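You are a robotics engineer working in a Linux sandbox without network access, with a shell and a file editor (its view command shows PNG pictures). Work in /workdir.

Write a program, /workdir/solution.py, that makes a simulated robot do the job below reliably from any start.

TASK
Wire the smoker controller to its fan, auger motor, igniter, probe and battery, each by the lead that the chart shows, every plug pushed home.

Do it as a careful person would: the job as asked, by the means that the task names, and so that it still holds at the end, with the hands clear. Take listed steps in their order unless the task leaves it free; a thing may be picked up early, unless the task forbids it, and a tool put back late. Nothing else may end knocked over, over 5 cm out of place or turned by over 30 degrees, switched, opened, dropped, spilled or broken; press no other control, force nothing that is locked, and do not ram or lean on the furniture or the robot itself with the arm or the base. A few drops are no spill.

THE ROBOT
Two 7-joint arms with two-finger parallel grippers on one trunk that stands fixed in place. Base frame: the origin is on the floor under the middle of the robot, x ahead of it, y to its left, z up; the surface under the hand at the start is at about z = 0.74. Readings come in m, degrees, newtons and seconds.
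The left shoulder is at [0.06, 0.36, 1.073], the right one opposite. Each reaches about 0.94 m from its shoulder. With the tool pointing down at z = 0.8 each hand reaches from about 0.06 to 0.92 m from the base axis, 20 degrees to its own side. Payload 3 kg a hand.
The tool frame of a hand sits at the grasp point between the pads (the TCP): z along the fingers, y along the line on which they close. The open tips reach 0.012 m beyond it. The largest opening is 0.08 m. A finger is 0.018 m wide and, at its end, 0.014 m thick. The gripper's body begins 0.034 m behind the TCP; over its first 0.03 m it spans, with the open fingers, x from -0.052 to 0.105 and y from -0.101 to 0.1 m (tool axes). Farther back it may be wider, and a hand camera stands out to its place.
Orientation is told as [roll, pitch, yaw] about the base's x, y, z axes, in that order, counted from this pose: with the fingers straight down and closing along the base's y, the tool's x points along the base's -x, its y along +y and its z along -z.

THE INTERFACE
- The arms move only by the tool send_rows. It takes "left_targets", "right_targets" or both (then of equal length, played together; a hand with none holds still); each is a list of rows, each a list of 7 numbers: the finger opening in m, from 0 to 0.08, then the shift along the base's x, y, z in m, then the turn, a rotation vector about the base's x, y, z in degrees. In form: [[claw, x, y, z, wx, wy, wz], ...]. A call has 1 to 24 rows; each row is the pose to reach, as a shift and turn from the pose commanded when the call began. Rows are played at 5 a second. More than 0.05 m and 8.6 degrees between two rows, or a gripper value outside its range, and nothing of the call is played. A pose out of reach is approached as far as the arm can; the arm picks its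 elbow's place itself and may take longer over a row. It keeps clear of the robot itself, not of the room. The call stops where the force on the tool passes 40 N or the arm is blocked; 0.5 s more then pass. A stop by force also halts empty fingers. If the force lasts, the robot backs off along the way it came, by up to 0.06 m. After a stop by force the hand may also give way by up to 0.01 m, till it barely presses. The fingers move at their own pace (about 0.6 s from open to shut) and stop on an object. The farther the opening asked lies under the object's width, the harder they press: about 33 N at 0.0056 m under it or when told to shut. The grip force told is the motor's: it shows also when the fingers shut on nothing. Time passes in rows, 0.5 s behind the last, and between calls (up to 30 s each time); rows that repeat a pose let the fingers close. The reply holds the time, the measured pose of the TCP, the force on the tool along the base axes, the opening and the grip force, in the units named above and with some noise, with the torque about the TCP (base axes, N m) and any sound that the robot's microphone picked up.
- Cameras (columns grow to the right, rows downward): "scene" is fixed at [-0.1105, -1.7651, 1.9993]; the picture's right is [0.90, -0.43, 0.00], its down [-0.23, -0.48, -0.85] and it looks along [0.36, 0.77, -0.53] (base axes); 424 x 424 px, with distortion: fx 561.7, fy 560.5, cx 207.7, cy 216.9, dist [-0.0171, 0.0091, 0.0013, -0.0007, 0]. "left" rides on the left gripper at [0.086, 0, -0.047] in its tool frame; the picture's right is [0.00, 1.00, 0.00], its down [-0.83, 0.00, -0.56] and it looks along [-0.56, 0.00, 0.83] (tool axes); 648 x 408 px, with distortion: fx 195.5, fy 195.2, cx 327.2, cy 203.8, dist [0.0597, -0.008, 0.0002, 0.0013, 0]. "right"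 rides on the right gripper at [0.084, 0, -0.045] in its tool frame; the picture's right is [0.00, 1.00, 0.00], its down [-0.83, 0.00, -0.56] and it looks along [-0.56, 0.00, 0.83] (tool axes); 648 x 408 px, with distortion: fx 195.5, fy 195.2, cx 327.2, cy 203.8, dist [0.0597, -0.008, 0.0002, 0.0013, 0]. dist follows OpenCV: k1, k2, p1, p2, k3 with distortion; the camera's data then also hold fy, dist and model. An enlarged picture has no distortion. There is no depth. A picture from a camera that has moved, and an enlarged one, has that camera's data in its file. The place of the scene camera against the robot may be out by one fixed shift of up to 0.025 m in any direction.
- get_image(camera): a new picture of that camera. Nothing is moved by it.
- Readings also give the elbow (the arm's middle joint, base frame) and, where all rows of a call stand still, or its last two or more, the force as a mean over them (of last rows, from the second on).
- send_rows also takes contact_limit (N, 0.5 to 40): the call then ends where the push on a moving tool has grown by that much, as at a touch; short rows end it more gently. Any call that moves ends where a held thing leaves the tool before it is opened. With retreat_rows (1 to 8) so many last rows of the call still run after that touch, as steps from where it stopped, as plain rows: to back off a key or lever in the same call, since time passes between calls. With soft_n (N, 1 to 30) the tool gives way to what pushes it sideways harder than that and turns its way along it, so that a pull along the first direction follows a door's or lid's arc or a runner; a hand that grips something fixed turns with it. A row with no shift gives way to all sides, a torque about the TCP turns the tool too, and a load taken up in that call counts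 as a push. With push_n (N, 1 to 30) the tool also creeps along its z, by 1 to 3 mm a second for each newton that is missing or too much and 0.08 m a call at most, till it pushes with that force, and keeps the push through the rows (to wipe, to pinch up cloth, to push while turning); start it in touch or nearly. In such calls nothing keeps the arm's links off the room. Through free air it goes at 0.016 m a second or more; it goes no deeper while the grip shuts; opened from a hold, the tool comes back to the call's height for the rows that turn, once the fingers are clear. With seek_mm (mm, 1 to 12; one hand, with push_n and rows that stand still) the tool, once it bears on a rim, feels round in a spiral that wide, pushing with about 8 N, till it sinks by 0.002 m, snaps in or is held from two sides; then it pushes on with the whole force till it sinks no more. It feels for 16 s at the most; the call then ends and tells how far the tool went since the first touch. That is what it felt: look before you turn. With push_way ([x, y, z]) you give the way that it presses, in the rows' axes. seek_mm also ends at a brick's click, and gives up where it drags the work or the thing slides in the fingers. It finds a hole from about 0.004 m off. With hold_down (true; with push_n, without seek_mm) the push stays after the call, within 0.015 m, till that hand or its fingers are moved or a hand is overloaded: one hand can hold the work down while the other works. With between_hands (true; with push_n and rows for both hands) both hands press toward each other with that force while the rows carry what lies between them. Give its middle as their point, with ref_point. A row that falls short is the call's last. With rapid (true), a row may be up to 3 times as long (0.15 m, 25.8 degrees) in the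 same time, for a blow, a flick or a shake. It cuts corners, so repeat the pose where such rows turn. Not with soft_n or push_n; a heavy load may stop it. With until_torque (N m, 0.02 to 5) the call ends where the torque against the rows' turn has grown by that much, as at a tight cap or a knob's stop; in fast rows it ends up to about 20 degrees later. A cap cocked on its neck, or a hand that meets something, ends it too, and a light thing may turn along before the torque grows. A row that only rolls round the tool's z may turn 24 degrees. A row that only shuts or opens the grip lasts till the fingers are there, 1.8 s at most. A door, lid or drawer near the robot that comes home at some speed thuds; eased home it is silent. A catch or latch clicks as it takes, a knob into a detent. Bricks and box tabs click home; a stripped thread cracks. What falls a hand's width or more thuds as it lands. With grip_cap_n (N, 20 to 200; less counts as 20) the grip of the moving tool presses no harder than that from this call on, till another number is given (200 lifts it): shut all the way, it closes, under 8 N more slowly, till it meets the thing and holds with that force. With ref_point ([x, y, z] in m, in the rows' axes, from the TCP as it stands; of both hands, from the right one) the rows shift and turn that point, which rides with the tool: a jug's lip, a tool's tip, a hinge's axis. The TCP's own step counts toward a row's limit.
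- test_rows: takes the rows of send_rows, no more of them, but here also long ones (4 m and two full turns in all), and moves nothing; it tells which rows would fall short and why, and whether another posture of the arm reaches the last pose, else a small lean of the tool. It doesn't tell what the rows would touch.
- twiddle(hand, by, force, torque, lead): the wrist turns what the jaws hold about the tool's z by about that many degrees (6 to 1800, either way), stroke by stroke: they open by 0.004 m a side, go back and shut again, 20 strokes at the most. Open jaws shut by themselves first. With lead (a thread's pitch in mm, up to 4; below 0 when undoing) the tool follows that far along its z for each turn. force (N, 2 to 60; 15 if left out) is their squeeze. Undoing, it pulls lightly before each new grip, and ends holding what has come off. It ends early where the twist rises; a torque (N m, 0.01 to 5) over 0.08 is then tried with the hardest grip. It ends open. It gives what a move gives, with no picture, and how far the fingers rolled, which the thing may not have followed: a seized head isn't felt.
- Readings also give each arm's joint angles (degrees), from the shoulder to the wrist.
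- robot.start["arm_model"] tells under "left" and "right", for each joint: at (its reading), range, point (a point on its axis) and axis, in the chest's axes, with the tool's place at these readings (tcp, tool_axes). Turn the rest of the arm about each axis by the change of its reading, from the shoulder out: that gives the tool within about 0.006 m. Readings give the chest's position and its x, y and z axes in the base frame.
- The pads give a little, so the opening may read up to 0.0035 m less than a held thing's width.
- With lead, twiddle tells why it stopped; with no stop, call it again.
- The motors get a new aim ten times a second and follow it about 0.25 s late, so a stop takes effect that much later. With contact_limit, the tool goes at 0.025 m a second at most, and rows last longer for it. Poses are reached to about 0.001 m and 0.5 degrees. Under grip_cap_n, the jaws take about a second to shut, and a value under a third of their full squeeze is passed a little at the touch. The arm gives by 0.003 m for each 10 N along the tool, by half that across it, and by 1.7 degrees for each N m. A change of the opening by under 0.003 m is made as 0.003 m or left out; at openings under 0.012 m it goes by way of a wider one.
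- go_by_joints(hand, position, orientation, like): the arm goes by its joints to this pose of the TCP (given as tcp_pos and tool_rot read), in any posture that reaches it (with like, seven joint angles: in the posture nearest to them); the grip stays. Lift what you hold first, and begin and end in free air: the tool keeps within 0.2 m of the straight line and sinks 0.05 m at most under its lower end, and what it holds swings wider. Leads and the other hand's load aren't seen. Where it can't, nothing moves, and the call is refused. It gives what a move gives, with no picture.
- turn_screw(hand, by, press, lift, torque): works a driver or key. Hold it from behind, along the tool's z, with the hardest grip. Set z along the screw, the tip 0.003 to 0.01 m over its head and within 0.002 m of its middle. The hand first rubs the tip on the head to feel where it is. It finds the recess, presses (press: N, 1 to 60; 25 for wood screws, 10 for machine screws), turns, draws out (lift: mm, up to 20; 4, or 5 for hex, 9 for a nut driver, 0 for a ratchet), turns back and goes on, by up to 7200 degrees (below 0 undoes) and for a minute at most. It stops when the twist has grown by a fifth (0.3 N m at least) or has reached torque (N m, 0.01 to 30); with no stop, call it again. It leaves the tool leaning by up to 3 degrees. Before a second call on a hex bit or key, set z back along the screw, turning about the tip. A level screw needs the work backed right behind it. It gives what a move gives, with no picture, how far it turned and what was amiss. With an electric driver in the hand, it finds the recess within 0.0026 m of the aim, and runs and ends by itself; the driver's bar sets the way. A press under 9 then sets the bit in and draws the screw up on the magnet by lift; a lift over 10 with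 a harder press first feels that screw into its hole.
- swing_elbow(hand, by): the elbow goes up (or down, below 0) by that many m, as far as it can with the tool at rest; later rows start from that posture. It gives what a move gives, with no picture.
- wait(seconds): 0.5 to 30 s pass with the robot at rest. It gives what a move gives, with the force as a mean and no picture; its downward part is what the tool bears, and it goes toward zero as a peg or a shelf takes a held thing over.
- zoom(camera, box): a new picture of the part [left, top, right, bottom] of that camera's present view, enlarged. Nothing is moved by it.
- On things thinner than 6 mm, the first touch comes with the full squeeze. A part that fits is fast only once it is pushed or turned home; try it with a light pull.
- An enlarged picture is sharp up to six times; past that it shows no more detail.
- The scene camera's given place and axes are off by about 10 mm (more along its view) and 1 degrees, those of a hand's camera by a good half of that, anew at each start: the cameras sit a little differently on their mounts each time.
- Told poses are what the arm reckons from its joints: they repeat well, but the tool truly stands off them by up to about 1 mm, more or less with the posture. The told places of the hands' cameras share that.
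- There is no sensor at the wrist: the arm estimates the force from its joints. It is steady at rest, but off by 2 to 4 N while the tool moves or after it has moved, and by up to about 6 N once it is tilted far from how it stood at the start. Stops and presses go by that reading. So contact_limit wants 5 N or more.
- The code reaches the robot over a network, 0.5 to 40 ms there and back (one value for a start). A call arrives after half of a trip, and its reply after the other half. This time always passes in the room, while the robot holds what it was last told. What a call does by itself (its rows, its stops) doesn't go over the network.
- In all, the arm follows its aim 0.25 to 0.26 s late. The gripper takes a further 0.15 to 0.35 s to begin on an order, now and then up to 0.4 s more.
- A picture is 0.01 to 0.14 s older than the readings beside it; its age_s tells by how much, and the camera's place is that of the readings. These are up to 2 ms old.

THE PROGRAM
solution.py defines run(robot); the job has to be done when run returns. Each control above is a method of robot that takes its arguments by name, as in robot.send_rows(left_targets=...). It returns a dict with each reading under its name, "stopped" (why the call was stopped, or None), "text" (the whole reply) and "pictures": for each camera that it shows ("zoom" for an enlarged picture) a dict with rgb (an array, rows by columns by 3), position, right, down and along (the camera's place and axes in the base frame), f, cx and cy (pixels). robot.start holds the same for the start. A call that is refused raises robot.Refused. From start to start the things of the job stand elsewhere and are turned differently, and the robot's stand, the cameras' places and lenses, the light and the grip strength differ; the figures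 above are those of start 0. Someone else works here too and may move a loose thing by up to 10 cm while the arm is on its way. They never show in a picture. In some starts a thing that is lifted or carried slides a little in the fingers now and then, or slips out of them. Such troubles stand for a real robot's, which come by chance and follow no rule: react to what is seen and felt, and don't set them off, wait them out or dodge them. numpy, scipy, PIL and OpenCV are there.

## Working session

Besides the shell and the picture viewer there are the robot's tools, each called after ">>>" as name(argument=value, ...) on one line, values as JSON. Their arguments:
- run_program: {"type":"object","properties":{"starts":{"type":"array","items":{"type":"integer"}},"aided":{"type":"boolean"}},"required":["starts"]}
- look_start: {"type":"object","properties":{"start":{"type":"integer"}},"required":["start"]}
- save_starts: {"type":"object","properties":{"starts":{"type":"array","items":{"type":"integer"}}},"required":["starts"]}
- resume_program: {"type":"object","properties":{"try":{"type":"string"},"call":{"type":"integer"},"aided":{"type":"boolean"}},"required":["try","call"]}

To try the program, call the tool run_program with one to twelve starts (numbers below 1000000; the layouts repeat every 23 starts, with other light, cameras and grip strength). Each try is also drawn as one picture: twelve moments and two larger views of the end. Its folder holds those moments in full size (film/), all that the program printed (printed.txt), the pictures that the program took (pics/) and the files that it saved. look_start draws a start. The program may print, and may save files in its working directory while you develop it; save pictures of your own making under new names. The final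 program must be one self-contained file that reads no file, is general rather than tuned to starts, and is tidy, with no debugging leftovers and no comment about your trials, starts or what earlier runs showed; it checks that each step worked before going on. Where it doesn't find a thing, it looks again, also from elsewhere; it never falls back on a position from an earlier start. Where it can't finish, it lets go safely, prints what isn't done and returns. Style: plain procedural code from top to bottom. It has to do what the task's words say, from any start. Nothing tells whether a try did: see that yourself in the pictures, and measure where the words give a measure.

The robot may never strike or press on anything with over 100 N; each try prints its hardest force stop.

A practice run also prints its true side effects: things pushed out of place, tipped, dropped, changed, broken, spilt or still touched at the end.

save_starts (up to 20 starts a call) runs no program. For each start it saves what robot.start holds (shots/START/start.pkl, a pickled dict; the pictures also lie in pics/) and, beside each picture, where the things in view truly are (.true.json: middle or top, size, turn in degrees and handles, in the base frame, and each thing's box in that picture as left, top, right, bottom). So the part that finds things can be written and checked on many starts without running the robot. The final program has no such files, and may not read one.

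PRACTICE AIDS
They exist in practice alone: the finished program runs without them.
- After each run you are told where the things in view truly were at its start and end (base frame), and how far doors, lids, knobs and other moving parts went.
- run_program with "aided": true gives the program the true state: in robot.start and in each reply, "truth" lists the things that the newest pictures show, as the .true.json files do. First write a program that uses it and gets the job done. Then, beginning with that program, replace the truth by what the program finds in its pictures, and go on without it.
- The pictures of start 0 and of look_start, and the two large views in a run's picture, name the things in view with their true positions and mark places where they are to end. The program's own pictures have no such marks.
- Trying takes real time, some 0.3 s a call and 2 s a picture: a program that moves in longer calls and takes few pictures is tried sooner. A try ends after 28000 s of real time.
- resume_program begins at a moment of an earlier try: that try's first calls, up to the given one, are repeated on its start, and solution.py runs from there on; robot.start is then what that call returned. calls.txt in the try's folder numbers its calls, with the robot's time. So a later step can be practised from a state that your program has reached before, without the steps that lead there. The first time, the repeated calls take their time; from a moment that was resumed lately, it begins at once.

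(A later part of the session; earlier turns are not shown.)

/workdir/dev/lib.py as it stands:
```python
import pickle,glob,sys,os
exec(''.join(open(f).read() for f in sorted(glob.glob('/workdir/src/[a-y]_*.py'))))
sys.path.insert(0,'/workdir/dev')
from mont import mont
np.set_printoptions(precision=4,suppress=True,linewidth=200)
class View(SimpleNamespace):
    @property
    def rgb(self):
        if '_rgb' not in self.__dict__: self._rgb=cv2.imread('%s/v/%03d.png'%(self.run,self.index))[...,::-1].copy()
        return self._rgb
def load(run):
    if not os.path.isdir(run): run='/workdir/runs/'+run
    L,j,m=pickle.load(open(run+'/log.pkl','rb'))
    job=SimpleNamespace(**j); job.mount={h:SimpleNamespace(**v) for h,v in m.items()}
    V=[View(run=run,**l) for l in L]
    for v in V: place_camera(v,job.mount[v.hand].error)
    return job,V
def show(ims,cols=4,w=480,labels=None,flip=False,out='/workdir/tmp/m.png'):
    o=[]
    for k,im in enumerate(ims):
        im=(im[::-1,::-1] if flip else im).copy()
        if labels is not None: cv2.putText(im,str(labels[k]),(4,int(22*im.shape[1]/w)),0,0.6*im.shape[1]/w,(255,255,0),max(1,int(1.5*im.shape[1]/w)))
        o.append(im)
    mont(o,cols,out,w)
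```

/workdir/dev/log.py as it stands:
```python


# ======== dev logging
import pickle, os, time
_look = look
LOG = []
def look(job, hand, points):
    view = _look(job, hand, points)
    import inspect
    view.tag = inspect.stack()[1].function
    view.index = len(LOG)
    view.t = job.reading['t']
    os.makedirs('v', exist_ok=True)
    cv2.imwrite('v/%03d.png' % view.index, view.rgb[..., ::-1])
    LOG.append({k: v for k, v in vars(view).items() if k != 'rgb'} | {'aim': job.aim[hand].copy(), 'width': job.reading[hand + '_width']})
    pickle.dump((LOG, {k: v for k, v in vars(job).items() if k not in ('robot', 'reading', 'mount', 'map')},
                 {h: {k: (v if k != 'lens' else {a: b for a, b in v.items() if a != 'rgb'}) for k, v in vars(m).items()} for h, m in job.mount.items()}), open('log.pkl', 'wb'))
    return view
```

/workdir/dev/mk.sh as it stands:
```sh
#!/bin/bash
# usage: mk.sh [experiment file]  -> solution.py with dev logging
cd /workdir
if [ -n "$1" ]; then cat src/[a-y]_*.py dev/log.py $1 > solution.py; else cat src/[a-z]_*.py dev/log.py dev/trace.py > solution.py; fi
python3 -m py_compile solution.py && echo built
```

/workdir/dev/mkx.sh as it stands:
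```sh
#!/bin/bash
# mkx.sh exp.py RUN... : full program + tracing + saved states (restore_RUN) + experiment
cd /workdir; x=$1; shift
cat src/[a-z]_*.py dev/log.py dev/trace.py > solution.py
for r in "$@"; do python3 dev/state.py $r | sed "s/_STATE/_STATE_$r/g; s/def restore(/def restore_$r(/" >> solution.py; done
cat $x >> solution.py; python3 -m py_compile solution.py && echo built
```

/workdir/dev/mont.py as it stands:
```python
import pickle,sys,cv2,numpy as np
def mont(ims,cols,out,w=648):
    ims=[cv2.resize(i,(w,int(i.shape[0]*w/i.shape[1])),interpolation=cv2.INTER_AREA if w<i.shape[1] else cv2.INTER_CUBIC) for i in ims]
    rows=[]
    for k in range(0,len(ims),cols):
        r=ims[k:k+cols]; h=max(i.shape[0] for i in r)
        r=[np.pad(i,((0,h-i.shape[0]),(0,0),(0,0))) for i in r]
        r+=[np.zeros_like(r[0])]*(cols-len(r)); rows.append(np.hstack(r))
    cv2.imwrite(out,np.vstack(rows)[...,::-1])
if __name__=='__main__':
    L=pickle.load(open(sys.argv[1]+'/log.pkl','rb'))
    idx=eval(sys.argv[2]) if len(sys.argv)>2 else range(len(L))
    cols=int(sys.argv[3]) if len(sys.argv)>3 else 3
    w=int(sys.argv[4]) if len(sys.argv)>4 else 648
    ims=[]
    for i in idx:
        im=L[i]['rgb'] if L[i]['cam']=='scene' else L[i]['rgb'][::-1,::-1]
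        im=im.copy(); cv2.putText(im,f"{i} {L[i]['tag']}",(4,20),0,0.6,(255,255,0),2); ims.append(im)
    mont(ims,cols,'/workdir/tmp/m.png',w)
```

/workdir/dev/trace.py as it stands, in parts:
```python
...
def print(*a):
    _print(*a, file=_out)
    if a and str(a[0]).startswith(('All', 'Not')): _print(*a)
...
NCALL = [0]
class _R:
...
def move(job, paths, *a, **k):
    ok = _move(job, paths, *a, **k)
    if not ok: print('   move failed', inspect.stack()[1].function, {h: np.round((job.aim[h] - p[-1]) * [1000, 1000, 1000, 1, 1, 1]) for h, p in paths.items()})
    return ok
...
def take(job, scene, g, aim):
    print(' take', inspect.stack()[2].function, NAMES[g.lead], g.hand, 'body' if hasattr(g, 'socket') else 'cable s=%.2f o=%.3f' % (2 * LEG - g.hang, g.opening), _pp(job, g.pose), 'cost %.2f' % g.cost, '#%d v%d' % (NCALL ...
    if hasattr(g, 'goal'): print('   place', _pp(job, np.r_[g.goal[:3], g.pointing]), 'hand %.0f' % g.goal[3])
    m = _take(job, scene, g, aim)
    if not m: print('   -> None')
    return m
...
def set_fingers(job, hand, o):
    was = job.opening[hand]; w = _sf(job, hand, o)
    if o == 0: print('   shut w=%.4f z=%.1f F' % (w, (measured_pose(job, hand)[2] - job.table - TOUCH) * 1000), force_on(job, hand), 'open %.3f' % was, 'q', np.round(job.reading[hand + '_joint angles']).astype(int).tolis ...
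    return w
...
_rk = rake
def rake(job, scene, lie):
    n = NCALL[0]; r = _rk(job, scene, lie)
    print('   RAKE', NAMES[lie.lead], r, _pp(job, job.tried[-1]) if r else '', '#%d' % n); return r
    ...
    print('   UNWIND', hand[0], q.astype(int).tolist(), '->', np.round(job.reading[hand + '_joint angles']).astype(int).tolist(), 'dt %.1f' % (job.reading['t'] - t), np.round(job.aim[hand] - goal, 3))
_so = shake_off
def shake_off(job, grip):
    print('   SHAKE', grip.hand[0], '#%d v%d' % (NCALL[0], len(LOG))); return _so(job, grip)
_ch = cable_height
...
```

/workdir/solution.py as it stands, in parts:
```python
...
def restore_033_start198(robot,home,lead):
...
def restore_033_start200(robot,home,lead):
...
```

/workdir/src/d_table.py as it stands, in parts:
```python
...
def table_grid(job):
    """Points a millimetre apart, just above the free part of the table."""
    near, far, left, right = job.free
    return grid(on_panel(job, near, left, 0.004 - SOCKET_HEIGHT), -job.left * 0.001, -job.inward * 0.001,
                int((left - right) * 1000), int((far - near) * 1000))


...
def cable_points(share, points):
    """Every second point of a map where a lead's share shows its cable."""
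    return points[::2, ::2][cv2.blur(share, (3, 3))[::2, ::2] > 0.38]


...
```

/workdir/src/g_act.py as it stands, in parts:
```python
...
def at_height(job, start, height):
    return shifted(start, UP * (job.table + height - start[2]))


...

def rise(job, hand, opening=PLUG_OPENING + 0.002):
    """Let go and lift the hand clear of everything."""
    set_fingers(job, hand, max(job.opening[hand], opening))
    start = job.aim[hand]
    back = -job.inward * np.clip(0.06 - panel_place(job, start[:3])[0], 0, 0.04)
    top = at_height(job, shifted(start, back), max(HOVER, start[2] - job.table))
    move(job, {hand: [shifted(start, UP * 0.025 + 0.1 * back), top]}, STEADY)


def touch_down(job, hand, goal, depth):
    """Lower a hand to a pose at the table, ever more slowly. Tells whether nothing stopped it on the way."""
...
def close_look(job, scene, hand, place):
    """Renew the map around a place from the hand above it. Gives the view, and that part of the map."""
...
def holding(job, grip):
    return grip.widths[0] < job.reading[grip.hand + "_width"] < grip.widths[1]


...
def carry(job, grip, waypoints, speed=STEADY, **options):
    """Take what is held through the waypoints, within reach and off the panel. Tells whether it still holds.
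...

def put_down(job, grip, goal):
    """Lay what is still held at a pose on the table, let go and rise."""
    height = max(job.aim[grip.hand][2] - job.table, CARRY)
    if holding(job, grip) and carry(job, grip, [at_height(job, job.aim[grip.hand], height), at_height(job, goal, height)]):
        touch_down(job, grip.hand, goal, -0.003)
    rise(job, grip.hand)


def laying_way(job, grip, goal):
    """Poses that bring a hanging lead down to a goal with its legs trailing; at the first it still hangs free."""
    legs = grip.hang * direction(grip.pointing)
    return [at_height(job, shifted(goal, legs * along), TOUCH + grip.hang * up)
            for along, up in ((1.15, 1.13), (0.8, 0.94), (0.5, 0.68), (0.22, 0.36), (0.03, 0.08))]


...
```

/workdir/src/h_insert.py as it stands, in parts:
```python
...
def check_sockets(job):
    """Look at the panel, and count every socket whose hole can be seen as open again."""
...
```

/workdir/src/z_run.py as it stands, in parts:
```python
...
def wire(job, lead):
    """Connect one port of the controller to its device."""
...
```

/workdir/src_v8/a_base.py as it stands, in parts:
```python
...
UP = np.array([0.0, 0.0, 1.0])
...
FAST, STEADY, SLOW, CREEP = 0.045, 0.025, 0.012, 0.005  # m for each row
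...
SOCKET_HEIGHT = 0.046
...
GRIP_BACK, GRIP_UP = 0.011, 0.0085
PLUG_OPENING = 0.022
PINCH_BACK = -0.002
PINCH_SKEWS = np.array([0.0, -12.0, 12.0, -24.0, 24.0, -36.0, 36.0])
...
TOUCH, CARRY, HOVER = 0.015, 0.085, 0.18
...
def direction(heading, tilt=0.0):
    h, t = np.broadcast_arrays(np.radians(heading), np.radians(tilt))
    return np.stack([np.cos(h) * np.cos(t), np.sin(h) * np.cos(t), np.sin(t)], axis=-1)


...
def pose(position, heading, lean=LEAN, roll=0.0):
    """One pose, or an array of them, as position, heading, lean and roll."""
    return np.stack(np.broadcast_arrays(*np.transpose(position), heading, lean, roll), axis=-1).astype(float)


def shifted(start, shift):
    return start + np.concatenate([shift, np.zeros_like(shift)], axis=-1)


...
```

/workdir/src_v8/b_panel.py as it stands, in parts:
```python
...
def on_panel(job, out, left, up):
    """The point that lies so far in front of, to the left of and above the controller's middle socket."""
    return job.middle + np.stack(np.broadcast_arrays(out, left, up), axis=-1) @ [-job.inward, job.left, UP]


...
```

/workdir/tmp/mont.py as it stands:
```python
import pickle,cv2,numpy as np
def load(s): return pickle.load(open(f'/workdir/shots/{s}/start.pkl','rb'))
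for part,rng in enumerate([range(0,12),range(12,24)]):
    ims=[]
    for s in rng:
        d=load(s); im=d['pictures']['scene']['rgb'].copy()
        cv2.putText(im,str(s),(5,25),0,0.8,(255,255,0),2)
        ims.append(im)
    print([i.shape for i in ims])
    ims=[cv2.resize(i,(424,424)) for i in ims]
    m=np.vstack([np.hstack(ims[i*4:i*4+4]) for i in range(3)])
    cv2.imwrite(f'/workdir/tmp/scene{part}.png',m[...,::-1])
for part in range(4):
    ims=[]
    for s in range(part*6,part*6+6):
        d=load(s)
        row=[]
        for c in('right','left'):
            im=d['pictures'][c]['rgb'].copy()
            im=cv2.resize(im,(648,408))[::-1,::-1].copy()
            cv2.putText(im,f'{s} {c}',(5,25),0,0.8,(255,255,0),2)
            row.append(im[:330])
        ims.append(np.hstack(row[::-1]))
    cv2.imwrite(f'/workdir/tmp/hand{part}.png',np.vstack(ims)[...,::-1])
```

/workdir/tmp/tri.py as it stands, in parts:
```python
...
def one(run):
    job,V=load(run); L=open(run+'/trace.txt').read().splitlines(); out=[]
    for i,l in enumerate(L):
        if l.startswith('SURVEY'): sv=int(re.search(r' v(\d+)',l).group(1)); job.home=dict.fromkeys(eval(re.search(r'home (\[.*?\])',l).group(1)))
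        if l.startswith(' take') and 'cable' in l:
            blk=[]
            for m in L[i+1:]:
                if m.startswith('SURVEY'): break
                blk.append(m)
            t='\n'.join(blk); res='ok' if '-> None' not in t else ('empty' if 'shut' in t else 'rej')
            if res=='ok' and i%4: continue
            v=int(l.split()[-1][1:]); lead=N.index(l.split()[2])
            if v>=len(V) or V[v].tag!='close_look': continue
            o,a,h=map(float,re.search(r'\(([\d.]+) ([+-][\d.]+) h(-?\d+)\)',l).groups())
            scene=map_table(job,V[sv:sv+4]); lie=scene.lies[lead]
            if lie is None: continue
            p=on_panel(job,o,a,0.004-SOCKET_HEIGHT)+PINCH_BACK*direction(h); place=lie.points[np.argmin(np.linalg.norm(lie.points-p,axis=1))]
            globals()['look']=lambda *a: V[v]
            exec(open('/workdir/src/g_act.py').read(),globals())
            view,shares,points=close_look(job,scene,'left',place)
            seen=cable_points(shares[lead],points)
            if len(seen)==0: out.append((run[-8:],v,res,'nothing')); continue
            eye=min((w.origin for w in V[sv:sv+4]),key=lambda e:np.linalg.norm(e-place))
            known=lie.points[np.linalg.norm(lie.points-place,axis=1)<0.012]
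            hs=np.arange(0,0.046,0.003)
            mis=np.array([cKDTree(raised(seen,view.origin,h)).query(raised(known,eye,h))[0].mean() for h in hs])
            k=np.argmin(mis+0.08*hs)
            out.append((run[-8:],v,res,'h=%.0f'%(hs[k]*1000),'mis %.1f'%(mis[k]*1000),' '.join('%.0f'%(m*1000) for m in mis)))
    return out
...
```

View /workdir/runs/034_start200/film.png

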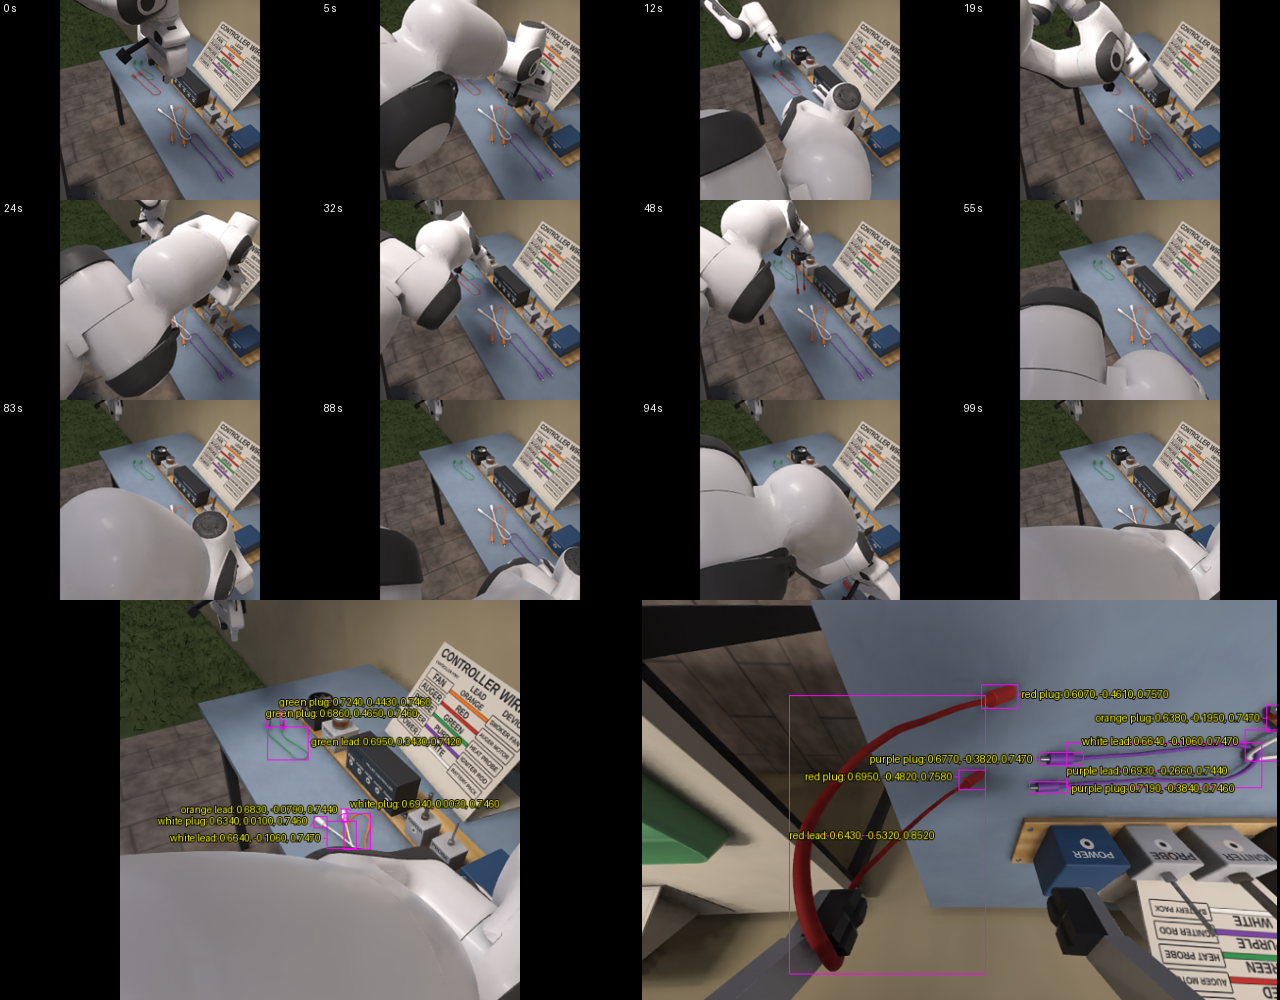

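```bash
cd /workdir; sed -n 41,55p runs/033_start200/calls.txt; sed -i 's/else robot.start\[h+._width.\])/else min(robot.start[h+"_width"],0.08))/' dev/state.py; grep -n 'min(robot' dev/state.py
cat > tmp/x51.py <<'E'
def snap(job, hand, name):
    p = job.robot.zoom(camera=hand, box=[230, 290, 420, 408])['pictures']['zoom']['rgb']
    cv2.imwrite('f_%s.png' % name, np.asarray(p)[..., ::-1]); print(name, 'w', job.reading[hand + '_width'])
def run(robot):
    t = robot.start['t']; robot = _R(robot); print('T', t)
    job = restore_033_start200(robot, [], 0); hand = 'right'
    grip = SimpleNamespace(hand='right', lead=1, hang=0.225, pointing=job.ahead + 90, goal=pose(on_panel(job, 0.158, -0.544, TOUCH - SOCKET_HEIGHT), -2), widths=(0.0002, 0.01))
    grip.pose = job.aim[hand]; snap(job, hand, '0pinched')
    over, *descent = laying_way(job, grip, grip.goal)
    carry(job, grip, [at_height(job, grip.pose, over[2] - job.table)], contact_limit=12); snap(job, hand, '1hanging')
    carry(job, grip, [over], FAST); snap(job, hand, '2over')
    carry(job, grip, descent); move(job, {grip.hand: [shifted(grip.goal, UP * 0.004)]}, CREEP); snap(job, hand, '3laid')
    set_fingers(job, hand, 0.032); snap(job, hand, '4open')
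    move(job, {hand: [shifted(job.aim[hand], UP * 0.012)]}, CREEP); snap(job, hand, '5up12')
    move(job, {hand: [shifted(job.aim[hand], UP * 0.012)]}, CREEP); snap(job, hand, '6up24')
    rise(job, hand); snap(job, hand, '7risen')
E
dev/mkx.sh tmp/x51.py 033_start200
```

```text
41 25.6 s zoom
42 31.9 s send_rows
43 31.9 s zoom
44 34.1 s send_rows
45 36.1 s send_rows
46 37.4 s send_rows
47 38.3 s send_rows
48 47.6 s send_rows
49 50.8 s send_rows
50 55.3 s send_rows
51 56.6 s send_rows
52 58.0 s send_rows
53 60.0 s send_rows
54 60.1 s zoom
55 62.8 s send_rows
27:    job.opening={h:(0.0 if robot.start[h+'_gripper_force']>5 else min(robot.start[h+"_width"],0.08)) for h in HANDS}
built
```

>>> resume_program(try="033_start200", call=47)

```text
start 200: the program ran to its end; ended at 63 s after 17 calls; force stops 0; side effects: none; picture: runs/036_start200/film.png
truly, at the start (base frame, m): orange lead middle [0.683, -0.079, 0.744]; orange plug middle [0.602, -0.161, 0.746], turned 150.0 degrees; orange plug middle [0.638, -0.195, 0.747], turned 162.0 degrees; red lead middle [0.668, 0.212, 0.742]; red plug middle [0.627, 0.325, 0.746], turned 168.0 degrees; red plug middle [0.671, 0.332, 0.746], turned 24.0 degrees; purple lead middle [0.693, -0.266, 0.744]; purple plug middle [0.677, -0.382, 0.746], turned 179.0 degrees; purple plug middle [0.719, -0.384, 0.746], turned -176.0 degrees; green lead middle [0.695, 0.343, 0.742]; green plug middle [0.686, 0.465, 0.746], turned 11.0 degrees; green plug middle [0.724, 0.443, 0.746], turned -20.0 degrees; white lead middle [0.664, -0.106, 0.747]; white plug middle [0.634, 0.01, 0.746], turned 14.0 degrees; white plug middle [0.694, 0.003, 0.746], turned -21.0 degrees
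truly, at the end (base frame, m): orange lead middle [0.683, -0.079, 0.744]; orange plug middle [0.602, -0.161, 0.746], turned 150.0 degrees; orange plug middle [0.638, -0.195, 0.747], turned 162.0 degrees; red lead middle [0.626, -0.448, 0.749]; red plug middle [0.598, -0.339, 0.747], turned 163.0 degrees; red plug middle [0.647, -0.34, 0.747], turned 19.0 degrees; purple lead middle [0.693, -0.266, 0.744]; purple plug middle [0.677, -0.382, 0.747], turned 179.0 degrees; purple plug middle [0.719, -0.384, 0.747], turned -177.0 degrees; green lead middle [0.695, 0.343, 0.742]; green plug middle [0.686, 0.465, 0.746], turned 37.0 degrees; green plug middle [0.724, 0.443, 0.746], turned -19.0 degrees; white lead middle [0.664, -0.106, 0.748]; white plug middle [0.634, 0.01, 0.746], turned 14.0 degrees; white plug middle [0.694, 0.003, 0.746], turned -21.0 degrees
```

```bash
cd /workdir; cat runs/036_start200/trace.txt; python3 - <<'E'
exec(open('/workdir/dev/lib.py').read())
F=sorted(glob.glob('/workdir/runs/036_start200/f_*.png'))
show([cv2.imread(f)[...,::-1] for f in F],3,560,[os.path.basename(f) for f in F])
E
```

```text
T 38.3
0pinched w 0.0025
1hanging w 0.0025
2over w 0.0025
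3laid w 0.0025
4open w 0.0325
5up12 w 0.0325
6up24 w 0.0325
7risen w 0.0325
```

View /workdir/tmp/m.png

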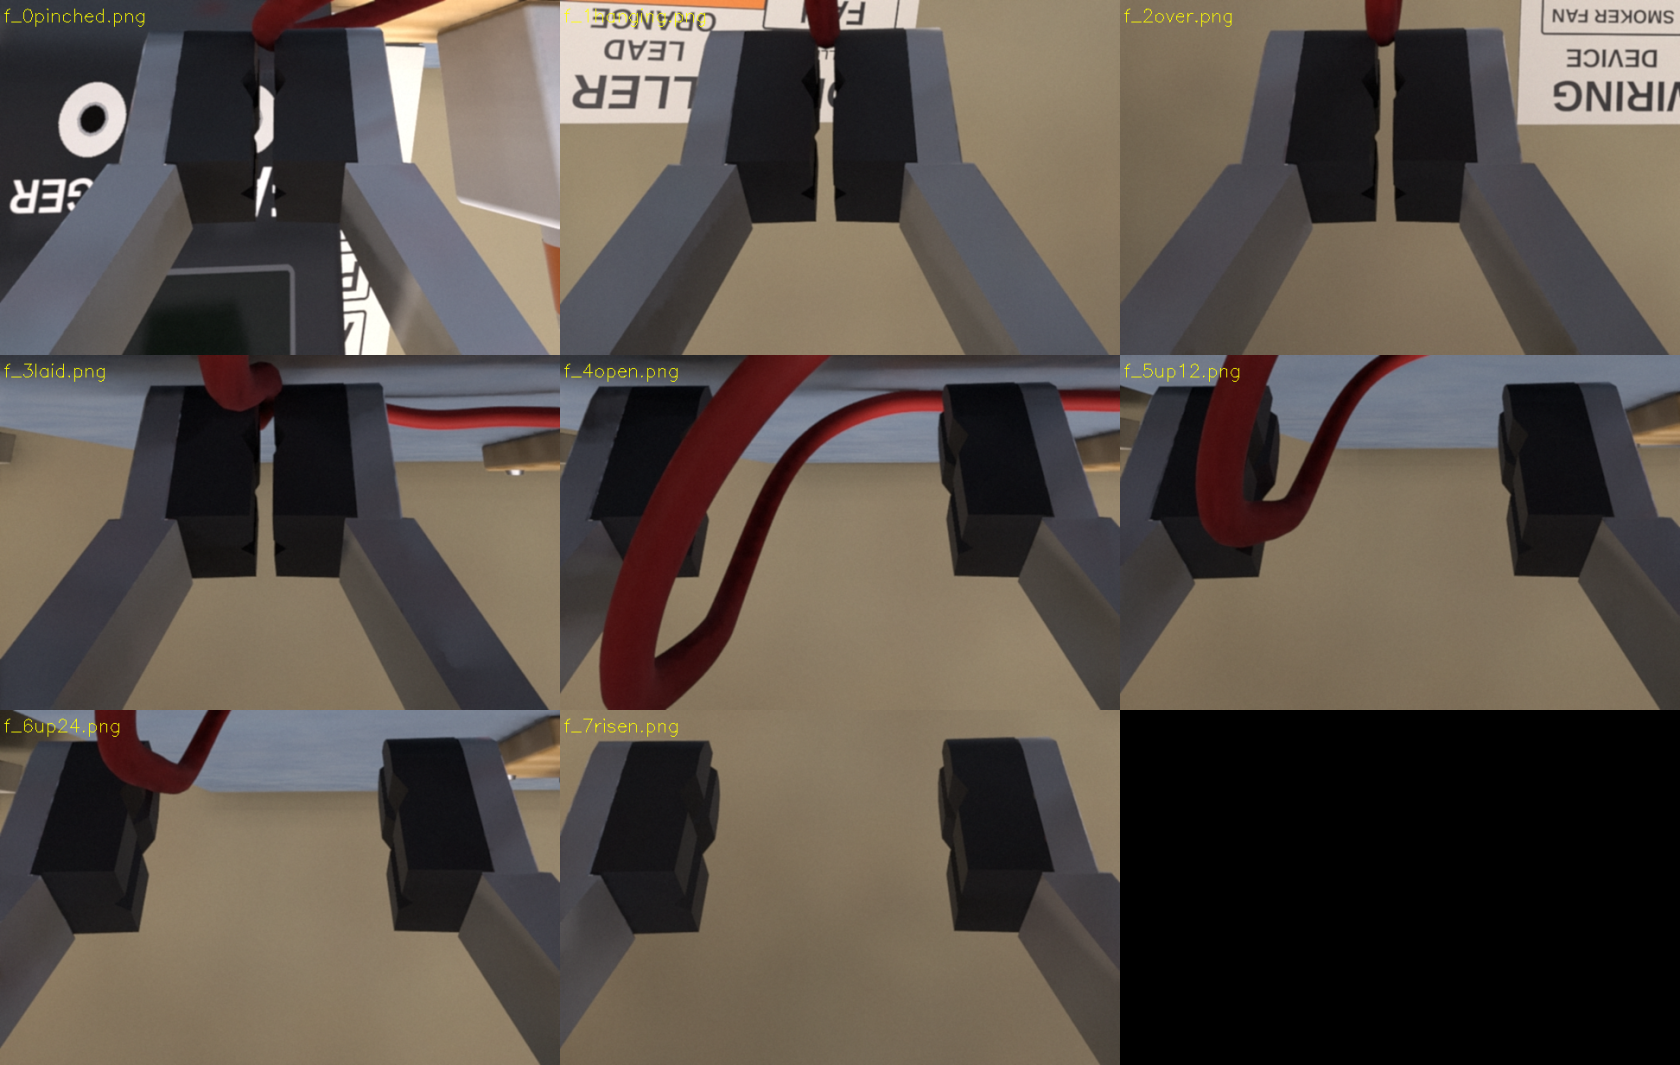

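```bash
cd /workdir; python3 - <<'E'
def sub(p,a,b):
    s=open(p).read(); assert s.count(a)==1,(p,a,s.count(a)); open(p,'w').write(s.replace(a,b))
s=open('src/g_act.py').read()
a=s.index('def put_down'); b=s.index('def rake')
s=s[:a]+'''def put_down(job, grip, goal, opening=LOOSE):
    """Lay what is still held at a pose on the table, let go and rise."""
    height = max(job.aim[grip.hand][2] - job.table, CARRY)
    if holding(job, grip) and carry(job, grip, [at_height(job, job.aim[grip.hand], height), at_height(job, goal, height)]):
        touch_down(job, grip.hand, goal, -0.003)
    rise(job, grip.hand, opening)


def lay(job, grip):
    """Lift a lead until it hangs free, lay it down with its legs trailing, and let go. Tells whether it got there.

    The hand keeps its lean throughout: the cable is stiff enough to swing its plugs aside if the pinch tilts.
    It opens wide and steps away from the plugs before it rises, as the bend may spring up over the ledge of a pad.
    """
    hand, start, pointing = grip.hand, at_height(job, job.aim[grip.hand], TOUCH), direction(grip.pointing)
    over, *descent = [at_height(job, shifted(grip.goal, grip.hang * along * pointing), TOUCH + grip.hang * up)
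                      for along, up in ((1.15, 1.13), (0.8, 0.94), (0.5, 0.68), (0.22, 0.36), (0.03, 0.08))]
    if not carry(job, grip, [at_height(job, start, over[2] - job.table)], contact_limit=12):
        job.tried.append(start)
        put_down(job, grip, start, WIDE)
        return False
    if not (carry(job, grip, [over], FAST) and carry(job, grip, descent)):
        put_down(job, grip, grip.goal, WIDE)
        return False
    move(job, {hand: [shifted(grip.goal, UP * 0.004)]}, CREEP)
    set_fingers(job, hand, WIDE)
    move(job, {hand: [shifted(job.aim[hand], -0.012 * pointing)]}, SLOW)
    rise(job, hand)
    job.tried.append(pose(grip.goal[:3], grip.pointing))
    return True


def left_behind(job, scene, grip):
    """Whether a lead is seen where it was laid. One that still hangs on a finger looks thicker, or is not there."""
    _, shares, points = close_look(job, scene, grip.hand, grip.goal[:3])
    near = np.linalg.norm(cable_points(shares[grip.lead], points) - grip.goal[:3], axis=1) < 0.03
    return near.sum() > 8 and (ndimage.distance_transform_edt(shares[grip.lead] > 0.5) > 3.3).sum() < 100


def move_lead(job, scene, grip):
    """Move a loose lead. If it stays on a finger, lay it again: the opening fingers then draw away from under it."""
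    job.moves[grip.lead] += 1
    if take(job, scene, grip, aim_at_cable):
        grip.widths = (0.0002, 0.02)
        for _ in range(3):
            if not lay(job, grip) or left_behind(job, scene, grip):
                return
            job.opening[grip.hand] = 0.012
            set_fingers(job, grip.hand, 0.012)


'''.replace("            job.opening[grip.hand] = 0.012\n","")+s[b:]
s=s.replace("def rise(job, hand, opening=PLUG_OPENING + 0.002):","def rise(job, hand, opening=LOOSE):")
open('src/g_act.py','w').write(s)
sub('src/a_base.py',"PLUG_OPENING = 0.022\n","PLUG_OPENING, LOOSE, WIDE = 0.022, 0.024, 0.064  # the fingers before a plug, leaving one, and leaving a cable\n")
sub('dev/trace.py',"""_so = shake_off
def shake_off(job, grip):
    print('   SHAKE', grip.hand[0], '#%d v%d' % (NCALL[0], len(LOG))); return _so(job, grip)""","""_lb = left_behind
def left_behind(job, scene, grip):
    r = _lb(job, scene, grip)
    if not r: print('   HOOKED', grip.hand[0], '#%d v%d' % (NCALL[0], len(LOG) - 1))
    return r""")
E
cat > tmp/x52.py <<'E'
def snap(job, hand, name):
    p = job.robot.zoom(camera=hand, box=[170, 260, 480, 408])['pictures']['zoom']['rgb']
    cv2.imwrite('f_%s.png' % name, np.asarray(p)[..., ::-1]); print(name, 'w', job.reading[hand + '_width'])
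_K = [0]
_rise = rise
def rise(job, hand, *a):
    snap(job, hand, '%d_before_rise' % _K[0]); _rise(job, hand, *a); snap(job, hand, '%d_risen' % _K[0]); _K[0] += 1
def run(robot):
    t = robot.start['t']; robot = _R(robot); print('T', t)
    job = restore_033_start200(robot, [], 0); hand = 'right'
    grip = SimpleNamespace(hand='right', lead=1, hang=0.225, pointing=job.ahead + 90, goal=pose(on_panel(job, 0.158, -0.544, TOUCH - SOCKET_HEIGHT), -2), widths=(0.0002, 0.02))
    scene = SimpleNamespace(shares=np.zeros((5, *table_grid(job).shape[:2]), np.float32))
    if t < 57:
        set_fingers(job, hand, WIDE)
        move(job, {hand: [shifted(job.aim[hand], -0.012 * direction(grip.pointing))]}, SLOW)
        rise(job, hand)
    else:
        snap(job, hand, '0_a'); set_fingers(job, hand, 0.012); snap(job, hand, '0_b'); print(lay(job, grip))
    print('left', left_behind(job, scene, grip))
E
dev/mkx.sh tmp/x52.py 033_start200
```

```text
built
```

>>> resume_program(try="033_start200", call=51)

```text
start 200: the program ran to its end; ended at 62 s after 7 calls; force stops 0; side effects: none; picture: runs/037_start200/film.png
truly, at the start (base frame, m): orange lead middle [0.683, -0.079, 0.744]; orange plug middle [0.602, -0.161, 0.746], turned 150.0 degrees; orange plug middle [0.638, -0.195, 0.747], turned 162.0 degrees; red lead middle [0.668, 0.212, 0.742]; red plug middle [0.627, 0.325, 0.746], turned 168.0 degrees; red plug middle [0.671, 0.332, 0.746], turned 24.0 degrees; purple lead middle [0.693, -0.266, 0.744]; purple plug middle [0.677, -0.382, 0.746], turned 179.0 degrees; purple plug middle [0.719, -0.384, 0.746], turned -176.0 degrees; green lead middle [0.695, 0.343, 0.742]; green plug middle [0.686, 0.465, 0.746], turned 11.0 degrees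; green plug middle [0.724, 0.443, 0.746], turned -20.0 degrees; white lead middle [0.664, -0.106, 0.747]; white plug middle [0.634, 0.01, 0.746], turned 14.0 degrees; white plug middle [0.694, 0.003, 0.746], turned -21.0 degrees
truly, at the end (base frame, m): orange lead middle [0.683, -0.079, 0.744]; orange plug middle [0.602, -0.161, 0.746], turned 150.0 degrees; orange plug middle [0.638, -0.195, 0.747], turned 162.0 degrees; red lead middle [0.625, -0.458, 0.75]; red plug middle [0.598, -0.351, 0.747], turned 162.0 degrees; red plug middle [0.651, -0.349, 0.747], turned 18.0 degrees; purple lead middle [0.693, -0.266, 0.744]; purple plug middle [0.677, -0.382, 0.747], turned 179.0 degrees; purple plug middle [0.719, -0.384, 0.746], turned -176.0 degrees; green lead middle [0.695, 0.343, 0.742]; green plug middle [0.686, 0.465, 0.746], turned 38.0 degrees; green plug middle [0.724, 0.443, 0.746], turned -19.0 degrees; white lead middle [0.664, -0.106, 0.747]; white plug middle [0.634, 0.01, 0.746], turned 14.0 degrees; white plug middle [0.694, 0.003, 0.746], turned -21.0 degrees
```

>>> resume_program(try="033_start200", call=54)

```text
start 200: the program ran to its end; ended at 79 s after 14 calls; force stops 0; side effects: none; picture: runs/038_start200/film.png
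truly, at the start (base frame, m): orange lead middle [0.683, -0.079, 0.744]; orange plug middle [0.602, -0.161, 0.746], turned 150.0 degrees; orange plug middle [0.638, -0.195, 0.747], turned 162.0 degrees; red lead middle [0.668, 0.212, 0.742]; red plug middle [0.627, 0.325, 0.746], turned 168.0 degrees; red plug middle [0.671, 0.332, 0.746], turned 24.0 degrees; purple lead middle [0.693, -0.266, 0.744]; purple plug middle [0.677, -0.382, 0.746], turned 179.0 degrees; purple plug middle [0.719, -0.384, 0.746], turned -176.0 degrees; green lead middle [0.695, 0.343, 0.742]; green plug middle [0.686, 0.465, 0.746], turned 11.0 degrees; green plug middle [0.724, 0.443, 0.746], turned -20.0 degrees; white lead middle [0.664, -0.106, 0.747]; white plug middle [0.634, 0.01, 0.746], turned 14.0 degrees; white plug middle [0.694, 0.003, 0.746], turned -21.0 degrees
truly, at the end (base frame, m): orange lead middle [0.683, -0.079, 0.744]; orange plug middle [0.602, -0.161, 0.746], turned 150.0 degrees; orange plug middle [0.638, -0.195, 0.747], turned 162.0 degrees; red lead middle [0.627, -0.448, 0.75]; red plug middle [0.612, -0.317, 0.747], turned 165.0 degrees; red plug middle [0.659, -0.359, 0.747], turned 12.0 degrees; purple lead middle [0.693, -0.266, 0.744]; purple plug middle [0.677, -0.382, 0.747], turned 179.0 degrees; purple plug middle [0.719, -0.384, 0.746], turned -176.0 degrees; green lead middle [0.695, 0.343, 0.742]; green plug middle [0.686, 0.465, 0.746], turned 38.0 degrees; green plug middle [0.724, 0.443, 0.746], turned -19.0 degrees; white lead middle [0.664, -0.106, 0.747]; white plug middle [0.634, 0.01, 0.746], turned 14.0 degrees; white plug middle [0.694, 0.003, 0.746], turned -21.0 degrees
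```

```bash
cd /workdir; cat runs/037_start200/trace.txt runs/038_start200/trace.txt; python3 - <<'E'
exec(open('/workdir/dev/lib.py').read())
F=sorted(glob.glob('/workdir/runs/03[78]_start200/f_*.png'))
show([cv2.imread(f)[...,::-1] for f in F],3,520,[f[14:17]+os.path.basename(f) for f in F])
E
```

```text
T 56.6
0_before_rise w 0.0644
0_risen w 0.0644
left True
T 60.1
0_a w 0.0325
0_b w 0.0123
0_before_rise w 0.0636
0_risen w 0.0636
True
left True
```

View /workdir/tmp/m.png

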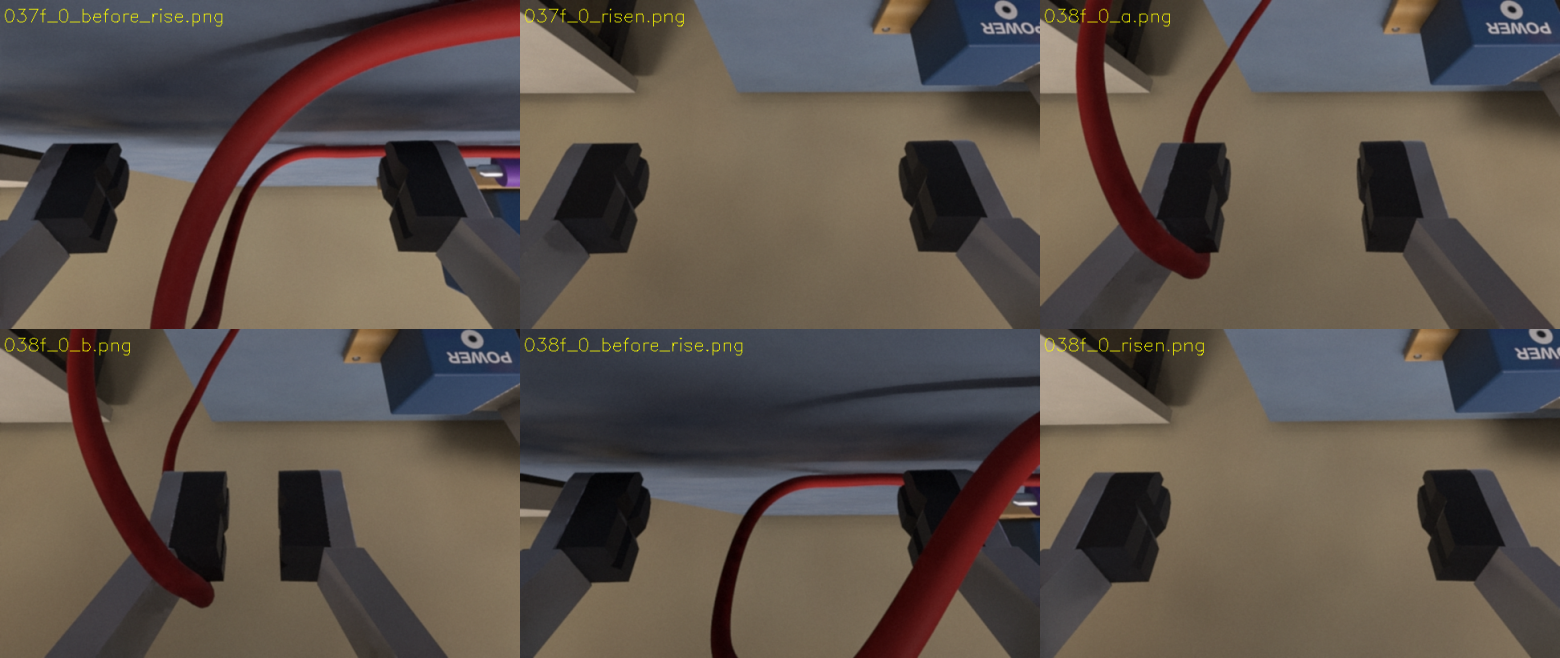

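```bash
cd /workdir
cat > tmp/x53.py <<'E'
def run(robot):
    robot = _R(robot)
    job = restore_033_start198(robot, [0, 1, 3, 5, 6, 7], 3)
    try:
        wire(job, 3); wire(job, 4); check_sockets(job)
    except CannotFinish as e: print('Not', e)
E
dev/mkx.sh tmp/x53.py 033_start198
```

```text
built
```

>>> resume_program(try="033_start198", call=395)

```text
start 198: the program ran to its end; ended at 1179 s after 279 calls; force stops 0; side effects: none; picture: runs/039_start198/film.png
truly, at the start (base frame, m): orange lead middle [0.686, -0.153, 0.742]; orange plug middle [0.596, -0.232, 0.746], turned 13.0 degrees; orange plug middle [0.631, -0.259, 0.746], turned 137.0 degrees; red lead middle [0.665, 0.132, 0.743]; red plug middle [0.598, 0.234, 0.746], turned 158.0 degrees; red plug middle [0.63, 0.24, 0.747], turned -8.0 degrees; purple lead middle [0.664, -0.266, 0.744]; purple plug middle [0.609, -0.375, 0.746], turned -5.0 degrees; purple plug middle [0.652, -0.381, 0.746], turned 161.0 degrees; green lead middle [0.704, 0.249, 0.744]; green plug middle [0.711, 0.367, 0.746], turned -13.0 degrees; green plug middle [0.754, 0.358, 0.746], turned -16.0 degrees; white lead middle [0.743, -0.12, 0.747]; white plug middle [0.68, -0.028, 0.746], turned 44.0 degrees; white plug middle [0.715, -0.002, 0.746], turned 38.0 degrees
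truly, at the end (base frame, m): orange lead middle [0.683, 0.164, 0.764]; orange plug middle [0.777, 0.034, 0.786], turned -91.0 degrees; orange plug middle [0.777, 0.295, 0.786], turned 92.0 degrees; red lead middle [0.668, 0.079, 0.762]; red plug middle [0.777, 0.165, 0.786], turned 90.0 degrees; red plug middle [0.776, -0.008, 0.785], turned 49.0 degrees; purple lead middle [0.669, -0.151, 0.759]; purple plug middle [0.777, -0.24, 0.786], turned -101.0 degrees; purple plug middle [0.777, -0.092, 0.786], turned -95.0 degrees; green lead middle [0.695, -0.186, 0.771]; green plug middle [0.776, -0.324, 0.786], turned -100.0 degrees; green plug middle [0.777, -0.05, 0.786], turned 92.0 degrees; white lead middle [0.689, -0.277, 0.764]; white plug middle [0.777, -0.134, 0.786], turned -83.0 degrees; white plug middle [0.777, -0.422, 0.786], turned -85.0 degrees; wiring chart middle [1.035, 0.001, 0.873], turned -90.0 degrees
```

```bash
cd /workdir; python3 dev/brief.py 039_start198 | cut -c1-300
```

```text
0 #5 g: d5.07 | adva g R s=0.20 c1.04 H6
1 #25 g: d5.07 | adva g R s=0.19 c1.37
2 #45 g: d4.89 | adva g R s=0.19 c1.11 Ur
3 #67 g: d4.76 | adva g R s=0.20 c1.28
4 #87 g: RAKE green False #87 d5.04 | adva g R s=0.19 c1.72
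5 #107 g: d4.48 | adva g R s=0.19 c1.69 Ur
6 #129 g: d5.19 | adva g R s=0.19 c1.35
7 #149 g: d5.23 | adva g R s=0.19 c1.73
8 #169 g: d5.36 | adva g R s=0.19 c1.96 Ur
9 #191 g: d5.18 | wire g R body c5.18 ->8 v59 p15(0.7 -0.8 1.9) p23(4.7)! p23(4.7)
10 #213 g: d0.00 | wire g R body c0.00 ->2 v65 p15(4.2)! p23(5.0)
11 #235 w: d0.38 | wire w R body c0.38 ->9 v71 p15(4.9)! p23(5.6)
12 #256 w: d0.23 | wire w R body c0.23 ->4 v77 p15(3.3) p23(5.3)! p23(5.3) CHECK [0, 1, 2, 3, 4, 5, 6, 7, 8, 9] t1179
```

```bash
cd /workdir; dev/mk.sh; cp -r src src_v9; python3 tmp/tr1.py after | tail -40
```

```text
built
start177 6 o plugs 2 len 0.13 743 743
start177 7 r plugs 0 len 0.00 0 0
start177 8 r plugs 0 len 0.00 0 0
start177 9 r plugs 0 len 0.00 0 0
start177 10 r plugs 0 len 0.00 0 0
start177 11 r plugs 0 len 0.00 0 0
start177 12 r plugs 0 len 0.00 0 0
start177 13 r plugs 0 len 0.00 0 0
start177 14 r plugs 0 len 0.00 0 0
start177 15 r plugs 0 len 0.00 0 0
start188 12 p plugs 2 len 0.09 343 343
start188 13 p plugs 2 len 0.16 503 503
start189 0 o plugs 2 len 0.17 466 466
start189 1 o plugs 2 len 0.17 468 468
start189 2 o plugs 2 len 0.17 471 471
start189 3 o plugs 2 len 0.17 467 467
start197 8 r plugs 2 len 0.19 703 703
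start197 9 r plugs 2 len 0.19 679 679
start198 2 g plugs 1 len 0.40 591 623
start198 3 p plugs 2 len 0.23 681 723
start198 4 p plugs 2 len 0.23 728 764
start198 5 p plugs 2 len 0.23 732 764
start198 6 p plugs 2 len 0.23 732 772
start198 7 p plugs 2 len 0.23 724 761
start198 8 p plugs 2 len 0.23 738 775
start198 9 p plugs 2 len 0.23 741 785
start198 11 p plugs 2 len 0.22 702 747
start198 16 g plugs 2 len 0.17 690 690
start200 1 r plugs 2 len 0.12 825 825
start200 2 r plugs 2 len 0.16 910 942
start200 3 r plugs 2 len 0.16 538 538
start200 4 r plugs 2 len 0.14 491 491
start200 5 r plugs 2 len 0.17 543 543
start200 6 r plugs 2 len 0.13 469 469
start200 7 r plugs 2 len 0.15 517 517
start200 8 r plugs 2 len 0.17 681 681
start200 11 r plugs 2 len 0.17 589 589
start200 13 r plugs 2 len 0.19 608 608
start200 14 r plugs 2 len 0.19 609 609
start200 15 r plugs 2 len 0.17 571 571
```

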